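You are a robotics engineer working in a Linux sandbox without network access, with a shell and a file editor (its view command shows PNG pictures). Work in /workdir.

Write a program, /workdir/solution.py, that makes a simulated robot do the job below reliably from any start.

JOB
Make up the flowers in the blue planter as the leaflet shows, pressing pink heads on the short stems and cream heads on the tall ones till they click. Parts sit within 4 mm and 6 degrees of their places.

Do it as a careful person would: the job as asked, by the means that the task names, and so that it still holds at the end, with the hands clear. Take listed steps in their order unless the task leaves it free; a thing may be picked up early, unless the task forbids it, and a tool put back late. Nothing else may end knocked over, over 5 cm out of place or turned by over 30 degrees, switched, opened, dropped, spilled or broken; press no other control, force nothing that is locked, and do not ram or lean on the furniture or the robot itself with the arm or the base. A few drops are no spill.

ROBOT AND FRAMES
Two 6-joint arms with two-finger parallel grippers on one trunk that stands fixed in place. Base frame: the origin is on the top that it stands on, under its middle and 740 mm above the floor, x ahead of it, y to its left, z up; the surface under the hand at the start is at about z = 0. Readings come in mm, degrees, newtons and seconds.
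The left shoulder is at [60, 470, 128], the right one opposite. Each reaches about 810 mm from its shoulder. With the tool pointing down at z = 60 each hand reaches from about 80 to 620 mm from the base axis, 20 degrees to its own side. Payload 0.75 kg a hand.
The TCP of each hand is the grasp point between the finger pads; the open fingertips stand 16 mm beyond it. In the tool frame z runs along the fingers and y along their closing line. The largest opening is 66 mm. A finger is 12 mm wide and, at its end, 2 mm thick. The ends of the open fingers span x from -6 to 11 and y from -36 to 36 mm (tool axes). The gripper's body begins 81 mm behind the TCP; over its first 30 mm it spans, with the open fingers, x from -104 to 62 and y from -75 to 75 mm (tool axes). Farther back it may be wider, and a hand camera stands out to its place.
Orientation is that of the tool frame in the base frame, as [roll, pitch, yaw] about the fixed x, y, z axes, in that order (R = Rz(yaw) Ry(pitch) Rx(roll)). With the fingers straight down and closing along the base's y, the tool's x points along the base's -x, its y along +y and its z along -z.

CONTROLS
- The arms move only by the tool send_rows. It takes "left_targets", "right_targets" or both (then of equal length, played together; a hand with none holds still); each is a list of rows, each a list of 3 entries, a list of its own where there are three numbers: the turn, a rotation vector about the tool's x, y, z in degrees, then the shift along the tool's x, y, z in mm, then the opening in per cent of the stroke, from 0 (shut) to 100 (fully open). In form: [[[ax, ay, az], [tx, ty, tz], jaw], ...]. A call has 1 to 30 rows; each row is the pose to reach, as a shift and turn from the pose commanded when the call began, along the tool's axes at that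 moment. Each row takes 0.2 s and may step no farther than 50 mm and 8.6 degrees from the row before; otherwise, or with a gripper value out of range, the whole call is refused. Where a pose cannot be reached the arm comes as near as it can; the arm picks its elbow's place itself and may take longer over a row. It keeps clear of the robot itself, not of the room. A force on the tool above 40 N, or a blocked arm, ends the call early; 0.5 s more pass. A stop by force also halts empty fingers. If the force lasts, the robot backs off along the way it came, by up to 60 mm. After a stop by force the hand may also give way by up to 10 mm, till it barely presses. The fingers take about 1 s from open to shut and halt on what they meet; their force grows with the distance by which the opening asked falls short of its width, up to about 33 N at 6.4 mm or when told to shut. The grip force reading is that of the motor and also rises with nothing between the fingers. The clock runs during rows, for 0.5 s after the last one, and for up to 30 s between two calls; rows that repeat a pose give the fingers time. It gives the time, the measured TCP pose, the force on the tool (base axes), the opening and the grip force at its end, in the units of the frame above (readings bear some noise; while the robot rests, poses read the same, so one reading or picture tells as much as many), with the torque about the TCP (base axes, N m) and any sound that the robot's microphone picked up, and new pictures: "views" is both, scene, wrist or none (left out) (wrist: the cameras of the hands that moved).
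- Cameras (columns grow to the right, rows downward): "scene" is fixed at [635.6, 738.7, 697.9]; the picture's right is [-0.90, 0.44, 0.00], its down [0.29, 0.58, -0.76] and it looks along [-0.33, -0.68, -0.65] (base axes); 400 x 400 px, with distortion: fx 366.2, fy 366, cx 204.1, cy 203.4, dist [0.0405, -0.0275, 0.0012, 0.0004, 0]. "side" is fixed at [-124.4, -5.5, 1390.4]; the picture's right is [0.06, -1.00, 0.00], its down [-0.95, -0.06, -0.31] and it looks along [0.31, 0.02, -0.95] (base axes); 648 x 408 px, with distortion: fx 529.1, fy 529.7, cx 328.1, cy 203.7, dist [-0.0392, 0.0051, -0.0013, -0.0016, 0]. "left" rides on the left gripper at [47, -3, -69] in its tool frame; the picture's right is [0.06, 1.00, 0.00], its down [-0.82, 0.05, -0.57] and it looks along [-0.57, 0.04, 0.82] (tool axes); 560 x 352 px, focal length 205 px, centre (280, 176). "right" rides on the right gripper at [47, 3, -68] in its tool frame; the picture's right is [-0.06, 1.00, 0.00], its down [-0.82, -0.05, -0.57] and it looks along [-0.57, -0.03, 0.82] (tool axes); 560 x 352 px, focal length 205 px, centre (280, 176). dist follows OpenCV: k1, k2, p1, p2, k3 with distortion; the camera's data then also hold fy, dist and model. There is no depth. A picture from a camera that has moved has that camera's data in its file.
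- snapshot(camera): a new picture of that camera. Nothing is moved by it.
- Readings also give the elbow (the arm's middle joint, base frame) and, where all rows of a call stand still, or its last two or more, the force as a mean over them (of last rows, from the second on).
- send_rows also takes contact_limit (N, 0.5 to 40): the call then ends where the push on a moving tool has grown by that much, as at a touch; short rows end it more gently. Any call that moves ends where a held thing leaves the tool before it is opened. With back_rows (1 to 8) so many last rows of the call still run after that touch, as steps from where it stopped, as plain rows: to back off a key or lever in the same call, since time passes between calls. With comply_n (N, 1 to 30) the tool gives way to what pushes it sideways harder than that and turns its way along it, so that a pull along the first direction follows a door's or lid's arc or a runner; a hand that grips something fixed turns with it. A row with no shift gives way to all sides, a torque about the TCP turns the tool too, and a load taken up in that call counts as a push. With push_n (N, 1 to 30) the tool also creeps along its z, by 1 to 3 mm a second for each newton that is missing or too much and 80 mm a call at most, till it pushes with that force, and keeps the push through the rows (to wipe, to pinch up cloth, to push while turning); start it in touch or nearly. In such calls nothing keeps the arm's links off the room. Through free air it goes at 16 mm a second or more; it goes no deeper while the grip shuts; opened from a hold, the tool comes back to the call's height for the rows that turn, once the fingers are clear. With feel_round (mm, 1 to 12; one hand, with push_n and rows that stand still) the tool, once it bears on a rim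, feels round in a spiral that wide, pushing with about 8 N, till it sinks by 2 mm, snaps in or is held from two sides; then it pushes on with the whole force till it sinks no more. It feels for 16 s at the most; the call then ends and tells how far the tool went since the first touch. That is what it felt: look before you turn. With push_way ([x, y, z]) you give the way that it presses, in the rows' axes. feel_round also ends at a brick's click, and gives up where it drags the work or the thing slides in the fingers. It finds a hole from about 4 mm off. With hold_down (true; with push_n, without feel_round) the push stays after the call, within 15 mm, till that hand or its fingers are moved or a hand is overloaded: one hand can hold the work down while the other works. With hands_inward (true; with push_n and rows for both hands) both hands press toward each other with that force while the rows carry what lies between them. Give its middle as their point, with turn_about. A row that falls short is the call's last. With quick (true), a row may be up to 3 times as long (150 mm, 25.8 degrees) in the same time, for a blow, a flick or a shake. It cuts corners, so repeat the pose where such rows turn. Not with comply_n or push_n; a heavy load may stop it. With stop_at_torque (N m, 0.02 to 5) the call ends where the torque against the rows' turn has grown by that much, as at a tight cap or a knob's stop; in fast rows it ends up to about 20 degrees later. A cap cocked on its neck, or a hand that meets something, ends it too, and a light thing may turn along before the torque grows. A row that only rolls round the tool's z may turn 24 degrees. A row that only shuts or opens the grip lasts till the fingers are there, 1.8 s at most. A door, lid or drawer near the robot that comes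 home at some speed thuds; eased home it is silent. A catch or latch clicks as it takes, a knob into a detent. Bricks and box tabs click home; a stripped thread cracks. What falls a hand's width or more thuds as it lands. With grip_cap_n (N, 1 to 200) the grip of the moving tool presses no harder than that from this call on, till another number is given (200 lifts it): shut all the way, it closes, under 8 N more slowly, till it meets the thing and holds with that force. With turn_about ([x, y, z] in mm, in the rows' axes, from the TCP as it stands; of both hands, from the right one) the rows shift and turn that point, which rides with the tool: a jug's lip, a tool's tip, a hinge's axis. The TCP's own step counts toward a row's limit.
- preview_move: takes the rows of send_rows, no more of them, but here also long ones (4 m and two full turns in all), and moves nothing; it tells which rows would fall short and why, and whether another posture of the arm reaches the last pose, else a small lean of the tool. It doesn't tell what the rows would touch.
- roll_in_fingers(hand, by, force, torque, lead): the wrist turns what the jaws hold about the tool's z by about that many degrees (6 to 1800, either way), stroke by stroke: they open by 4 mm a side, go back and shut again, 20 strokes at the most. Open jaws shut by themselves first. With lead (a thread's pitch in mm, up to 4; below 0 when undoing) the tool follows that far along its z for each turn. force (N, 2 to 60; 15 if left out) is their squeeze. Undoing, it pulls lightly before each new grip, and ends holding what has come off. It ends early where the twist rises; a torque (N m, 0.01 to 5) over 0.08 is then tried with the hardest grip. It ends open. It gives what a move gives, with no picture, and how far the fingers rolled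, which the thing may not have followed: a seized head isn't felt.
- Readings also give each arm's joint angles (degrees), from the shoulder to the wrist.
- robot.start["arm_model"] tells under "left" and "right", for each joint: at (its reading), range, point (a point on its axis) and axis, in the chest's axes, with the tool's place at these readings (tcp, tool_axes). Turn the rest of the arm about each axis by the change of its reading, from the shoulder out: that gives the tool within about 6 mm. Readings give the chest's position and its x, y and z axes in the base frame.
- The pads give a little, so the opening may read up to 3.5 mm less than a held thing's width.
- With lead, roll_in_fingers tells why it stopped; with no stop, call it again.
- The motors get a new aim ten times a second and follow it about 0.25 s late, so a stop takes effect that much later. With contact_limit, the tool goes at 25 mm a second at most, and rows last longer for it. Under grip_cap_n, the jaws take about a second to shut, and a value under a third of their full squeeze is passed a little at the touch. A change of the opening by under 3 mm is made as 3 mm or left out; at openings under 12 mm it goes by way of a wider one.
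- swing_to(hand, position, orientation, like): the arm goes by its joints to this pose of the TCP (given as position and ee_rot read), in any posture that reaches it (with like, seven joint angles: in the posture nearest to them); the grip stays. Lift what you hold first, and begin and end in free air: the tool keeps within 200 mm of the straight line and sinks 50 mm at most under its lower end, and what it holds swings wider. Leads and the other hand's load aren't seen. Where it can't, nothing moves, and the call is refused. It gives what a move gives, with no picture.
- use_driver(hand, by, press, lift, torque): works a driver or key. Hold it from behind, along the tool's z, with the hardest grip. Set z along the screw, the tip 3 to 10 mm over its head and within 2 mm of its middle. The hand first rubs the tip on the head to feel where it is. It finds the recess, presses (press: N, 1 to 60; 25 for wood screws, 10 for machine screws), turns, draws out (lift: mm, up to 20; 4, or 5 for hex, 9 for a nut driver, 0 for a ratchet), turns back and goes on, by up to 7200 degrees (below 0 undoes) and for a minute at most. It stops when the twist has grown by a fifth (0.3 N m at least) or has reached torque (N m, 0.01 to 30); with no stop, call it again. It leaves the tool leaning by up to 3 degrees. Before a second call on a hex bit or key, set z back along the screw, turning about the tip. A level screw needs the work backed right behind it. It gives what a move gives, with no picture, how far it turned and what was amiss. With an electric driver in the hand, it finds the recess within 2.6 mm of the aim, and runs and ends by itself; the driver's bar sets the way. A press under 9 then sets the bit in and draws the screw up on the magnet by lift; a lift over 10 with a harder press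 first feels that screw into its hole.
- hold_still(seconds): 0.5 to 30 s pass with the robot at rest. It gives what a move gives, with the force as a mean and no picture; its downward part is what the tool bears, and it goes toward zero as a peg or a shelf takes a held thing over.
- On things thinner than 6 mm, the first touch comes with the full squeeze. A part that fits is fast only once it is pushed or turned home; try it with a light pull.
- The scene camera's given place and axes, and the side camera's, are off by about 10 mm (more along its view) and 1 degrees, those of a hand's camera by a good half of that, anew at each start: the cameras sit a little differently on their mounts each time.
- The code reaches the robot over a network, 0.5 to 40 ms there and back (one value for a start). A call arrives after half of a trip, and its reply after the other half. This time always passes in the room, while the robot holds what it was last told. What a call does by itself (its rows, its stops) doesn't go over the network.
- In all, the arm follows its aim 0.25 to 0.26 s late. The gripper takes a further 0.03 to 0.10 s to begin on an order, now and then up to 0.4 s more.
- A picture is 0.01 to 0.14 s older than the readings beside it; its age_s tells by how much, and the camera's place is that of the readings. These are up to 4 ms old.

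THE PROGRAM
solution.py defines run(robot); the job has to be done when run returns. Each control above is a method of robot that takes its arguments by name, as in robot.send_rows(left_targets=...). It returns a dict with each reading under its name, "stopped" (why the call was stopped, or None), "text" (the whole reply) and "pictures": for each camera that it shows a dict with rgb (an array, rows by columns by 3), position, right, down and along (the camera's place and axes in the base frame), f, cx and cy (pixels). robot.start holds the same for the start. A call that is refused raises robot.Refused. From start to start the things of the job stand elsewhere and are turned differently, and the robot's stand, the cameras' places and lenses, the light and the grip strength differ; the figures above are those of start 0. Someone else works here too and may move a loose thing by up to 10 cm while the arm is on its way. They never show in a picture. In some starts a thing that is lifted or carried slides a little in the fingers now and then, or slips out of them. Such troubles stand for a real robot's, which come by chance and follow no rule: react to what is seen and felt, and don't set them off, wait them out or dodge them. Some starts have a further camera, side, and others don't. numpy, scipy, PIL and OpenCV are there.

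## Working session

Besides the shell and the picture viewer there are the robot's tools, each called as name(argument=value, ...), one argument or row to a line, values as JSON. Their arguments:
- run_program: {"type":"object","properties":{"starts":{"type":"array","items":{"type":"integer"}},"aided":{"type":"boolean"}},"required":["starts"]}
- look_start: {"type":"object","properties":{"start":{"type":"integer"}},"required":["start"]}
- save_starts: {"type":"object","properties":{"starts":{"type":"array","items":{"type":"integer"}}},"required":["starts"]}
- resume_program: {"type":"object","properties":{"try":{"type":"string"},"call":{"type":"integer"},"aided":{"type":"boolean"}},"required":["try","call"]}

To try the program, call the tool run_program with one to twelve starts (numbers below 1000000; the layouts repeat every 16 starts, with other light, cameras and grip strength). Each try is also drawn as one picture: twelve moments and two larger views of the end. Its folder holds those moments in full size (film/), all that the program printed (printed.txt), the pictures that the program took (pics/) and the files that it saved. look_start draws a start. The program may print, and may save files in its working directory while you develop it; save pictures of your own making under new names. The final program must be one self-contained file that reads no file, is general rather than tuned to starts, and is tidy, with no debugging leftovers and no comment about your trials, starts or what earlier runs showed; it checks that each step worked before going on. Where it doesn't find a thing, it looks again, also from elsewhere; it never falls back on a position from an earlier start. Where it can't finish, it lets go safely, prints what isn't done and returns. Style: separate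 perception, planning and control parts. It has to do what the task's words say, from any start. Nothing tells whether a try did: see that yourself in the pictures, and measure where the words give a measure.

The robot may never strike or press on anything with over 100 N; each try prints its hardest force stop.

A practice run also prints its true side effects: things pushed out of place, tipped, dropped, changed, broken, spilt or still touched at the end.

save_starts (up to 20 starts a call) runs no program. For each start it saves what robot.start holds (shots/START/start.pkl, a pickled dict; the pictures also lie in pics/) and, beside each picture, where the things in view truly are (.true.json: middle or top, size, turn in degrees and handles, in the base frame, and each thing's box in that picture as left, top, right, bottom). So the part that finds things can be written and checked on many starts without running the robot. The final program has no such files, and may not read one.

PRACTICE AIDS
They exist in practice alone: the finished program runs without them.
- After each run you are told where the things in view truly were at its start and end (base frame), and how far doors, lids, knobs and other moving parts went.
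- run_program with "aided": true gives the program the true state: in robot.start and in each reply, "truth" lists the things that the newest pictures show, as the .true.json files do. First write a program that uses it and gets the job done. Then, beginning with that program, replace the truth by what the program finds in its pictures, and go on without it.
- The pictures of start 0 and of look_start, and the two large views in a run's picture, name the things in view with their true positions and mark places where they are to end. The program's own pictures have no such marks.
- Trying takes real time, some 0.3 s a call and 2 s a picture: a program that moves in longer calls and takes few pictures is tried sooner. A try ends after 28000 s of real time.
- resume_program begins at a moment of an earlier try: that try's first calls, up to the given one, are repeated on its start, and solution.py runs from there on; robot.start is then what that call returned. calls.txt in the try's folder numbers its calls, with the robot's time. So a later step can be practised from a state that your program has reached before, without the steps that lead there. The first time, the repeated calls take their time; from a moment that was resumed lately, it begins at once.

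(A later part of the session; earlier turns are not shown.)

View /workdir/v/g0.png

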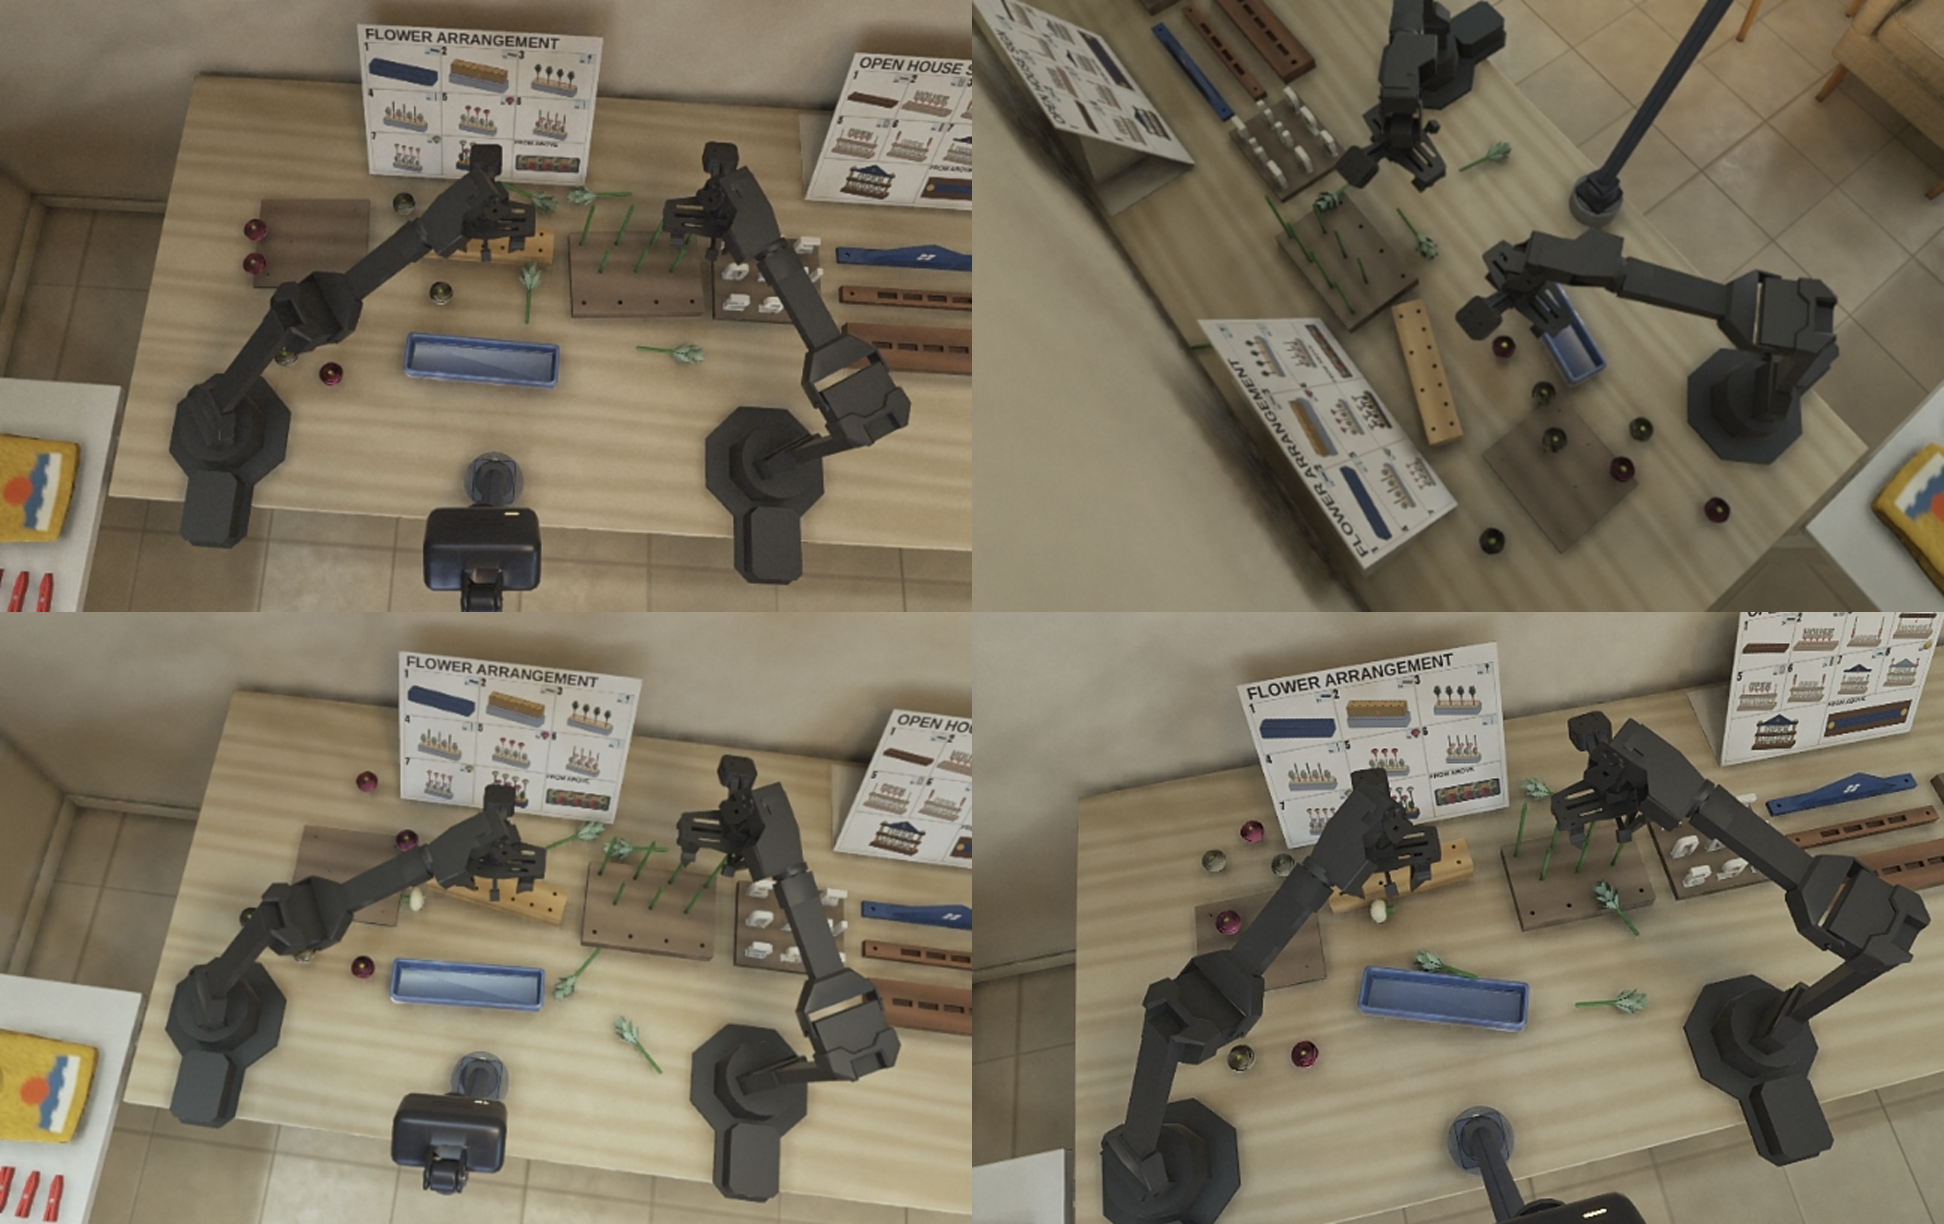

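View /workdir/v/g1.png

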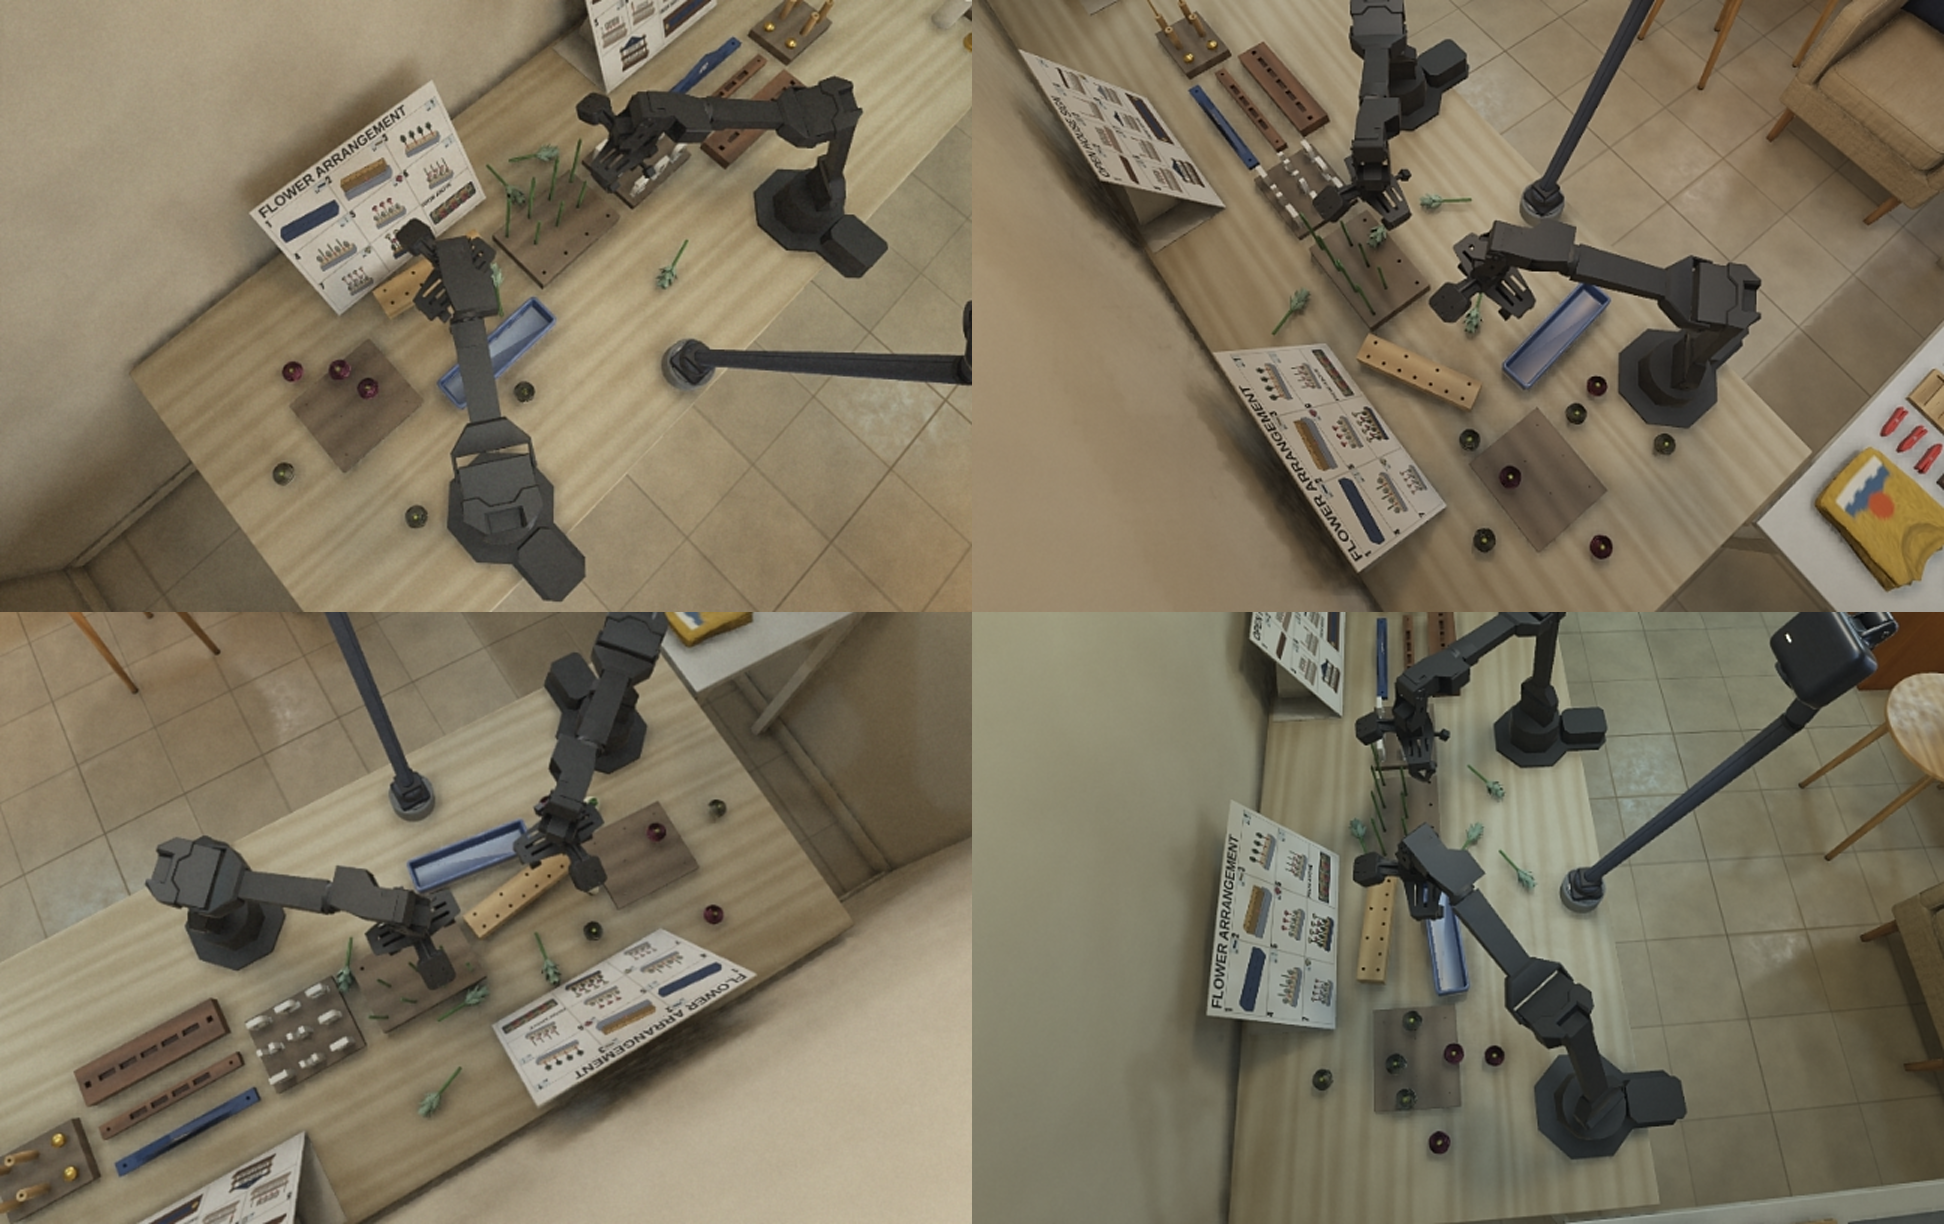

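View /workdir/v/g2.png

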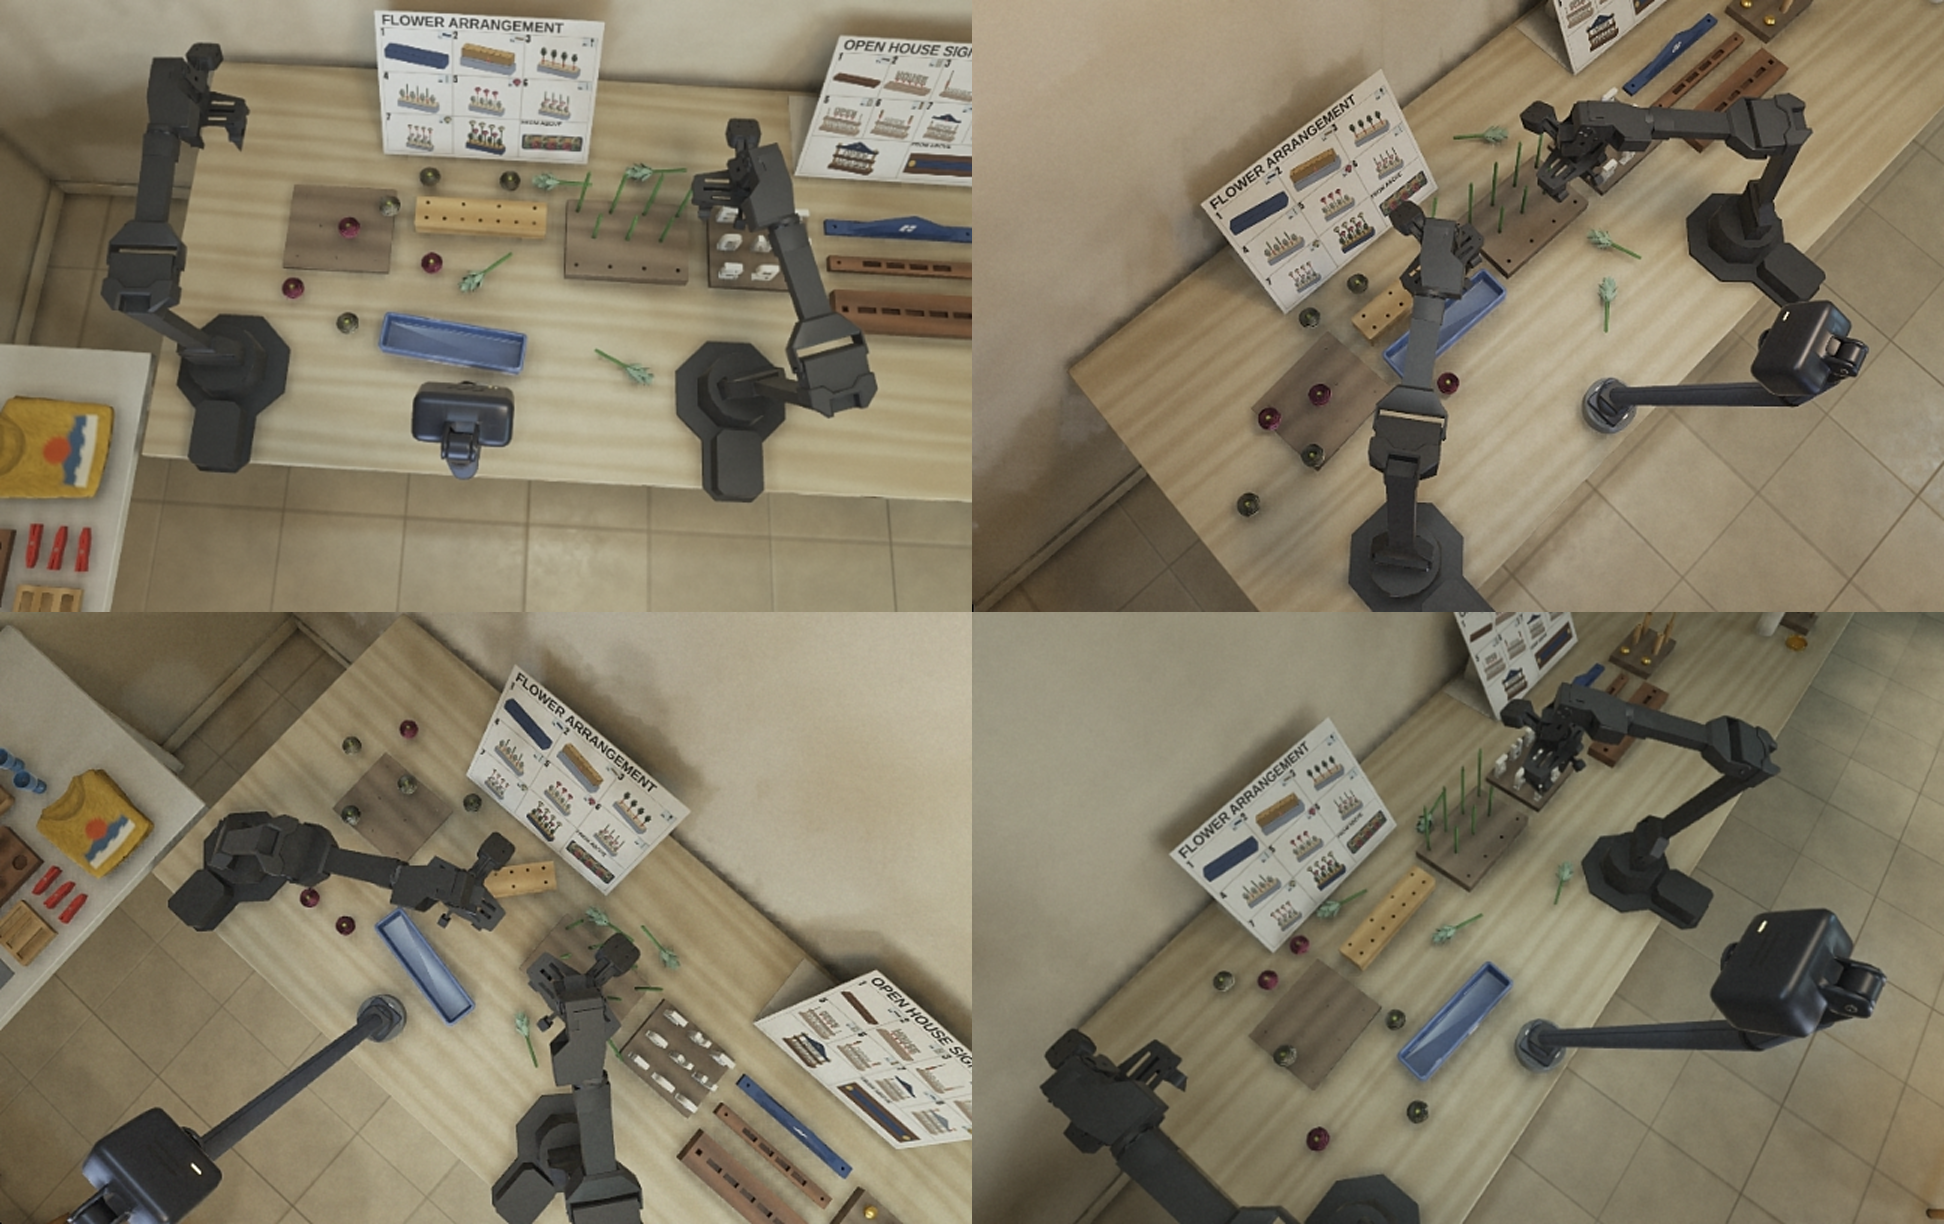

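View /workdir/v/g3.png

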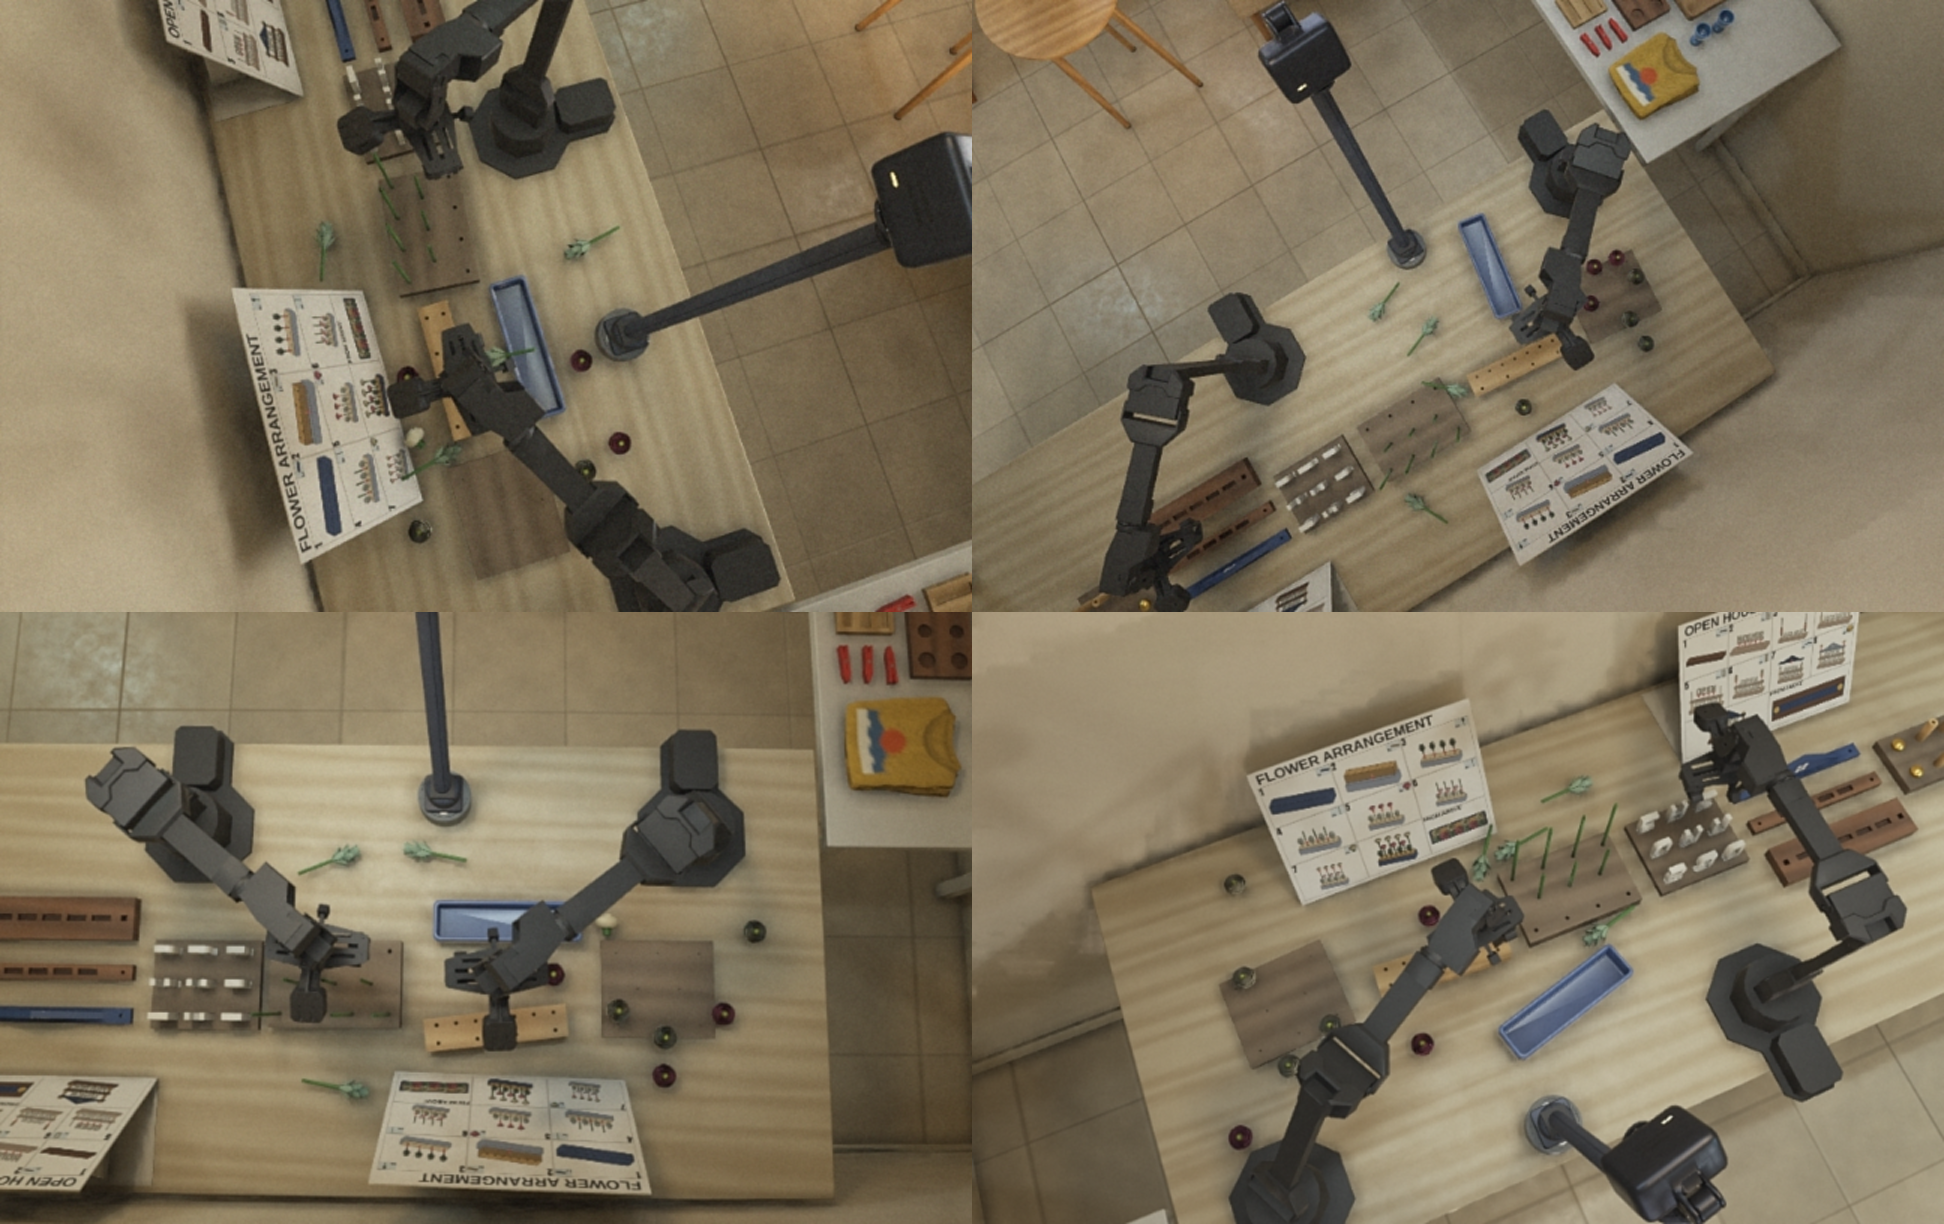

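look_start(
  start=1,
)

```text
clock: 0.0
left_position: [329.2, 132.3, 228.9]
left_ee_rot: [179.4, -0.4, 179.9]
left_force: [0.1, -0.5, -0.1]
left_moment: [-0.06, 0.0, 0.01]
left_width: 66.1
left_finger_force: 0.1
left_joint angles: [51.4, 15.1, 0.0, 69.8, 0.0, 95.8, 51.3]
left_elbow: [145.0, 363.9, 402.0]
right_position: [315.4, -161.8, 230.2]
right_ee_rot: [-179.7, -0.3, -179.9]
right_force: [0.1, -0.3, 0.4]
right_moment: [0.0, 0.02, 0.0]
right_width: 66.1
right_finger_force: 0.0
right_joint angles: [50.3, 8.3, 0.0, 79.1, 0.1, 93.1, 50.2]
right_elbow: [124.8, -391.0, 415.8]
chest position: [0.1, 0.0, 127.9]
chest axes: [[1.0, 0.0, 0.0], [0.0, 1.0, 0.0], [0.0, 0.0, 1.0]]
pictures: runs/002_start1/pics/000_scene.png, runs/002_start1/pics/000_right.png, runs/002_start1/pics/000_left.png, runs/002_start1/pics/000_side.png
```

```bash
cd /workdir
cat > solution.py <<'E'
import numpy as np, json
def run(robot):
    print([k for k in robot.start.keys()])
    print(dir(robot))
    print(json.dumps(robot.start.get('truth'))[:6000])
    r=robot.snapshot(camera='left')
    print(r.keys()); print(r['text'])
    r=robot.preview_move(left_targets=[[[0,0,0],[0,0,-200],100],[[0,0,0],[-300,0,-200],100],[[0,60,0],[-300,0,-100],100]])
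    print(r)
    r=robot.send_rows(left_targets=[[[0,0,0],[0,0,-40],100],[[0,0,0],[0,0,-80],100]],views='wrist')
    print({k:v for k,v in r.items() if k not in('pictures','truth')})
    r=robot.hold_still(seconds=0.5)
    print(r['text'])
    r=robot.swing_to(hand='left',position=[350,400,300],orientation=[180,0,180])
    print(r['text'])
E
```

```text
(no output)
```

View /workdir/runs/002_start1/pics/000_side.png

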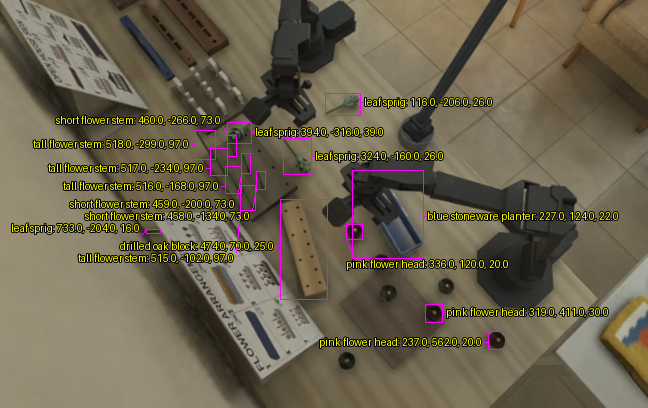

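run_program(
  starts=[0],
  aided=true,
)

```text
start 0: the program ran to its end; ended at 4 s after 5 calls; force stops 0; side effects: none; picture: runs/003_start0/film.png
truly, at the start (base frame, mm): blue stoneware planter middle [212.0, 35.0, 22.0], turned -92.0 degrees; drilled oak block middle [437.0, 46.0, 25.0], turned -91.0 degrees; leaf sprig middle [250.0, -300.0, 26.0], turned 5.0 degrees; leaf sprig middle [344.0, -43.0, 26.0], turned 87.0 degrees; leaf sprig middle [541.0, -31.0, 26.0], turned -13.0 degrees; leaf sprig middle [550.0, -167.0, 26.0], turned -177.0 degrees; short flower stem middle [393.0, -172.0, 73.0], turned -86.0 degrees; short flower stem middle [398.0, -237.0, 73.0], turned -86.0 degrees; short flower stem middle [403.0, -303.0, 73.0], turned -86.0 degrees; tall flower stem middle [448.0, -137.0, 97.0], turned -86.0 degrees; tall flower stem middle [453.0, -203.0, 97.0], turned -86.0 degrees; tall flower stem middle [458.0, -268.0, 97.0], turned -86.0 degrees; tall flower stem middle [463.0, -333.0, 97.0], turned -86.0 degrees; pink flower head middle [171.0, 300.0, 20.0], turned 136.0 degrees; pink flower head middle [366.0, 465.0, 30.0], turned 89.0 degrees; pink flower head middle [433.0, 474.0, 30.0], turned 81.0 degrees
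truly, at the end (base frame, mm): blue stoneware planter middle [212.0, 35.0, 22.0], turned -92.0 degrees; drilled oak block middle [437.0, 46.0, 25.0], turned -91.0 degrees; leaf sprig middle [250.0, -300.0, 26.0], turned 5.0 degrees; leaf sprig middle [344.0, -43.0, 26.0], turned 87.0 degrees; leaf sprig middle [541.0, -31.0, 26.0], turned -13.0 degrees; leaf sprig middle [550.0, -167.0, 26.0], turned -177.0 degrees; short flower stem middle [393.0, -172.0, 73.0], turned -86.0 degrees; short flower stem middle [398.0, -237.0, 73.0], turned -86.0 degrees; short flower stem middle [403.0, -303.0, 73.0], turned -86.0 degrees; tall flower stem middle [448.0, -137.0, 97.0], turned -86.0 degrees; tall flower stem middle [453.0, -203.0, 97.0], turned -86.0 degrees; tall flower stem middle [458.0, -268.0, 97.0], turned -86.0 degrees; tall flower stem middle [463.0, -333.0, 97.0], turned -86.0 degrees; pink flower head middle [171.0, 300.0, 20.0], turned 136.0 degrees; pink flower head middle [366.0, 465.0, 30.0], turned 89.0 degrees; pink flower head middle [433.0, 474.0, 30.0], turned 81.0 degrees
0, 430.0]\nleft joints allow a turn about the tool's z of: [230.0, -120.0]\nchest position: [-0.1, -0.0, 128.0]\nchest axes: [[1.0, 0.0, 0.0], [0.0, 1.0, 0.0], [0.0, 0.0, 1.0]]", 'clock': 1.0, 'left_position': [352.1, 38.9, 238.5], 'left_ee_rot': [-179.9, 0.4, -180.0], 'left_force': [-1.6, 2.2, -0.7], 'left_moment': [-0.09, 0.01, -0.01], 'left_width': 66.0, 'left_finger_force': 0.1, 'left_joint angles': [56.0, 45.5, 0.0, 16.1, -0.2, 118.1, 55.8], 'left_elbow': [203.0, 257.9, 296.0], 'left hand out of reach, approached as far as the arm can': 'row 1 (row 1: the arm is stretched; short by 38.0 mm and 0.0 degrees)', 'right_position': [361.5, -301.4, 254.2], 'right_ee_rot': [-179.8, -0.4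, -179.9], 'right_force': [-0.8, 0.3, 0.0], 'right_moment': [-0.01, 0.04, -0.03], 'right_width': 66.0, 'right_finger_force': 0.1, 'right_joint angles': [29.2, -2.2, 0.0, 87.6, 0.0, 95.0, 29.0], 'right_elbow': [102.1, -446.0, 430.0], "left joints allow a turn about the tool's z of": [230.0, -120.0], 'chest position': [-0.1, -0.0, 128.0], 'chest axes': [[1.0, 0.0, 0.0], [0.0, 1.0, 0.0], [0.0, 0.0, 1.0]]}
clock: 2.0
left_position: [352.0, 38.8, 238.6]
left_ee_rot: [-179.9, 0.4, -180.0]
left_force: [-2.3, 2.6, -1.1]
left_mean force: [-1.98, 3.19, -0.94]
left_moment: [-0.09, -0.02, -0.01]
left_width: 66.0
left_finger_force: 0.0
left_joint angles: [56.0, 45.5, 0.0, 16.1, -0.2, 118.1, 55.8]
left_elbow: [203.0, 257.9, 296.0]
right_position: [361.6, -301.4, 254.2]
right_ee_rot: [-179.8, -0.4, -179.9]
right_force: [-0.5, 0.6, 0.6]
right_mean force: [-0.57, 0.04, -0.13]
right_moment: [-0.09, 0.05, 0.0]
right_width: 66.0
right_finger_force: 0.0
right_joint angles: [29.2, -2.2, 0.0, 87.6, 0.0, 95.0, 29.0]
right_elbow: [102.1, -446.0, 430.0]
chest position: [-0.1, -0.0, 128.0]
chest axes: [[1.0, 0.0, 0.0], [0.0, 1.0, 0.0], [0.0, 0.0, 1.0]]
clock: 4.1
left_position: [353.9, 397.8, 292.1]
left_ee_rot: [179.5, -1.6, 180.0]
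left_force: [3.7, -1.0, 1.9]
left_moment: [0.0, 0.09, 0.05]
left_width: 66.0
left_finger_force: 0.0
left_joint angles: [13.9, -8.5, 0.0, 87.3, -0.1, 102.9, 13.8]
left_elbow: [74.2, 466.8, 434.0]
right_position: [361.6, -301.3, 254.2]
right_ee_rot: [-179.8, -0.4, -179.9]
right_force: [-1.0, 0.3, 0.4]
right_moment: [-0.05, 0.01, -0.02]
right_width: 66.0
right_finger_force: 0.1
right_joint angles: [29.2, -2.2, 0.0, 87.6, 0.0, 95.0, 29.0]
right_elbow: [102.1, -446.0, 430.0]
chest position: [-0.1, -0.0, 128.0]
chest axes: [[1.0, 0.0001, 0.0], [-0.0001, 1.0, 0.0], [0.0, 0.0, 1.0]]
```

```bash
cd /workdir; ls -R runs/003_start0; cat runs/003_start0/calls.txt; python3 - <<'E'
t=open('runs/003_start0/printed.txt').read().split('\n')
for l in t[:45]: print(l[:1200])
E
```

```text
runs/003_start0:
calls.txt
film
film.png
pics
printed.txt
solution.py

runs/003_start0/film:
00_0s.png
01_0s.png
02_0s.png
03_0s.png
04_0s.png
05_0s.png
06_4s.png
07_4s.png
08_4s.png
09_4s.png
10_4s.png
11_4s.png

runs/003_start0/pics:
000_left.json
000_left.png
000_right.json
000_right.png
000_scene.json
000_scene.png
000_side.json
000_side.png
001_left.json
001_left.png
003_left.json
003_left.png
1 0.1 s snapshot
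2 0.1 s preview_move
3 1.0 s send_rows
4 2.0 s hold_still
5 4.1 s swing_to
['stopped', 'text', 'clock', 'left_position', 'left_ee_rot', 'left_force', 'left_moment', 'left_width', 'left_finger_force', 'left_joint angles', 'left_elbow', 'right_position', 'right_ee_rot', 'right_force', 'right_moment', 'right_width', 'right_finger_force', 'right_joint angles', 'right_elbow', 'chest position', 'chest axes', 'truth', 'pictures', 'arm_model']
['Refused', '__class__', '__delattr__', '__dict__', '__dir__', '__doc__', '__eq__', '__firstlineno__', '__format__', '__ge__', '__getattr__', '__getattribute__', '__getstate__', '__gt__', '__hash__', '__init__', '__init_subclass__', '__le__', '__lt__', '__module__', '__ne__', '__new__', '__reduce__', '__reduce_ex__', '__repr__', '__setattr__', '__sizeof__', '__static_attributes__', '__str__', '__subclasshook__', '__weakref__', '_answer', '_n', 'start']
[{"name": "blue stoneware planter", "centre": [212.0, 35.0, 22.0], "size": [272.0, 74.0, 44.0], "yaw": -92.0, "tilt": 0, "foot_top_z": [0.0, 44.0]}, {"name": "drilled oak block", "centre": [437.0, 46.0, 25.0], "size": [256.0, 58.0, 50.0], "yaw": -91.0, "tilt": 0, "foot_top_z": [0.0, 50.0]}, {"name": "leaf sprig", "centre": [250.0, -300.0, 26.0], "size": [45.0, 45.0, 122.0], "yaw": 5.0, "tilt": 97, "foot_top_z": [-13.0, 65.0]}, {"name": "leaf sprig", "centre": [344.0, -43.0, 26.0], "size": [45.0, 45.0, 122.0], "yaw": 87.0, "tilt": 97, "foot_top_z": [-7.0, 59.0]}, {"name": "leaf sprig", "centre": [541.0, -31.0, 26.0], "size": [45.0, 45.0, 122.0], "yaw": -13.0, "tilt": 97, "foot_top_z": [-13.0, 65.0]}, {"name": "leaf sprig", "centre": [550.0, -167.0, 26.0], "size": [45.0, 45.0, 122.0], "yaw": -177.0, "tilt": 97, "foot_top_z": [-4.0, 56.0]}, {"name": "short flower stem", "centre": [393.0, -172.0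, 73.0], "size": [7.0, 7.0, 134.0], "yaw": -86.0, "tilt": 0, "foot_top_z": [6.0, 140.0]}, {"name": "short flower stem", "centre": [398.0, -237.0, 73.0], "size": [7.0, 7.0, 134.0], "yaw": -86.0, "tilt": 0, "foot_top_z": [6.0, 140.0]}, {"name": "short flower stem", "centre": [403.0, -303.0, 73.0],
dict_keys(['stopped', 'text', 'taken', 'truth', 'pictures'])
taken
{'stopped': None, 'text': 'left hand would fall short: row 1, 2, 3 (row 1: the arm is stretched; short by 196.0 mm and 0.0 degrees; no clear posture reaches the last pose from here)', 'left hand would fall short': 'row 1, 2, 3 (row 1: the arm is stretched; short by 196.0 mm and 0.0 degrees; no clear posture reaches the last pose from here)', 'truth': [{'name': 'blue stoneware planter', 'centre': [212.0, 35.0, 22.0], 'size': [272.0, 74.0, 44.0], 'yaw': -92.0, 'tilt': 0, 'foot_top_z': [0.0, 44.0]}, {'name': 'drilled oak block', 'centre': [437.0, 46.0, 25.0], 'size': [256.0, 58.0, 50.0], 'yaw': -91.0, 'tilt': 0, 'foot_top_z': [0.0, 50.0]}, {'name': 'leaf sprig', 'centre': [250.0, -300.0, 26.0], 'size': [45.0, 45.0, 122.0], 'yaw': 5.0, 'tilt': 97, 'foot_top_z': [-13.0, 65.0]}, {'name': 'leaf sprig', 'centre': [344.0, -43.0, 26.0], 'size': [45.0, 45.0, 122.0], 'yaw': 87.0, 'tilt': 97, 'foot_top_z': [-7.0, 59.0]}, {'name': 'leaf sprig', 'centre': [541.0, -31.0, 26.0], 'size': [45.0, 45.0, 122.0], 'yaw': -13.0, 'tilt': 97, 'foot_top_z': [-13.0, 65.0]}, {'name': 'leaf sprig', 'centre': [550.0, -167.0, 26.0], 'size': [45.0, 45.0, 122.0], 'yaw': -177.0, 'tilt': 97, 'foot_top_z': [-4.0, 56.0]
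{'stopped': None, 'text': "clock: 1.0\nleft_position: [352.1, 38.9, 238.5]\nleft_ee_rot: [-179.9, 0.4, -180.0]\nleft_force: [-1.6, 2.2, -0.7]\nleft_moment: [-0.09, 0.01, -0.01]\nleft_width: 66.0\nleft_finger_force: 0.1\nleft_joint angles: [56.0, 45.5, 0.0, 16.1, -0.2, 118.1, 55.8]\nleft_elbow: [203.0, 257.9, 296.0]\nleft hand out of reach, approached as far as the arm can: row 1 (row 1: the arm is stretched; short by 38.0 mm and 0.0 degrees)\nright_position: [361.5, -301.4, 254.2]\nright_ee_rot: [-179.8, -0.4, -179.9]\nright_force: [-0.8, 0.3, 0.0]\nright_moment: [-0.01, 0.04, -0.03]\nright_width: 66.0\nright_finger_force: 0.1\nright_joint angles: [29.2, -2.2, 0.0, 87.6, 0.0, 95.0, 29.0]\nright_elbow: [102.1, -446.0, 430.0]\nleft joints allow a turn about the tool's z of: [230.0, -120.0]\nchest position: [-0.1, -0.0, 128.0]\nchest axes: [[1.0, 0.0, 0.0], [0.0, 1.0, 0.0], [0.0, 0.0, 1.0]]", 'clock': 1.0, 'left_position': [352.1, 38.9, 238.5], 'left_ee_rot': [-179.9, 0.4, -180.0], 'left_force': [-1.6, 2.2, -0.7], 'left_moment': [-0.09, 0.01, -0.01], 'left_width': 66.0, 'left_finger_force': 0.1, 'left_joint angles': [56.0, 45.5, 0.0, 16.1, -0.2, 118.1, 55.8], 'left_elbow': [203.0, 257
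clock: 2.0
left_position: [352.0, 38.8, 238.6]
left_ee_rot: [-179.9, 0.4, -180.0]
left_force: [-2.3, 2.6, -1.1]
left_mean force: [-1.98, 3.19, -0.94]
left_moment: [-0.09, -0.02, -0.01]
left_width: 66.0
left_finger_force: 0.0
left_joint angles: [56.0, 45.5, 0.0, 16.1, -0.2, 118.1, 55.8]
left_elbow: [203.0, 257.9, 296.0]
right_position: [361.6, -301.4, 254.2]
right_ee_rot: [-179.8, -0.4, -179.9]
right_force: [-0.5, 0.6, 0.6]
right_mean force: [-0.57, 0.04, -0.13]
right_moment: [-0.09, 0.05, 0.0]
right_width: 66.0
right_finger_force: 0.0
right_joint angles: [29.2, -2.2, 0.0, 87.6, 0.0, 95.0, 29.0]
right_elbow: [102.1, -446.0, 430.0]
chest position: [-0.1, -0.0, 128.0]
chest axes: [[1.0, 0.0, 0.0], [0.0, 1.0, 0.0], [0.0, 0.0, 1.0]]
clock: 4.1
left_position: [353.9, 397.8, 292.1]
left_ee_rot: [179.5, -1.6, 180.0]
left_force: [3.7, -1.0, 1.9]
left_moment: [0.0, 0.09, 0.05]
left_width: 66.0
left_finger_force: 0.0
left_joint angles: [13.9, -8.5, 0.0, 87.3, -0.1, 102.9, 13.8]
left_elbow: [74.2, 466.8, 434.0]
right_position: [361.6, -301.3, 254.2]
right_ee_rot: [-179.8, -0.4, -179.9]
right_force: [-1.0, 0.3, 0.4]
right_moment: [-0.05, 0.01, -0.02]
right_width: 66.0
right_finger_force: 0.1
right_joint angles: [29.2, -2.2, 0.0, 87.6, 0.0, 95.0, 29.0]
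right_elbow: [102.1, -446.0, 430.0]
```

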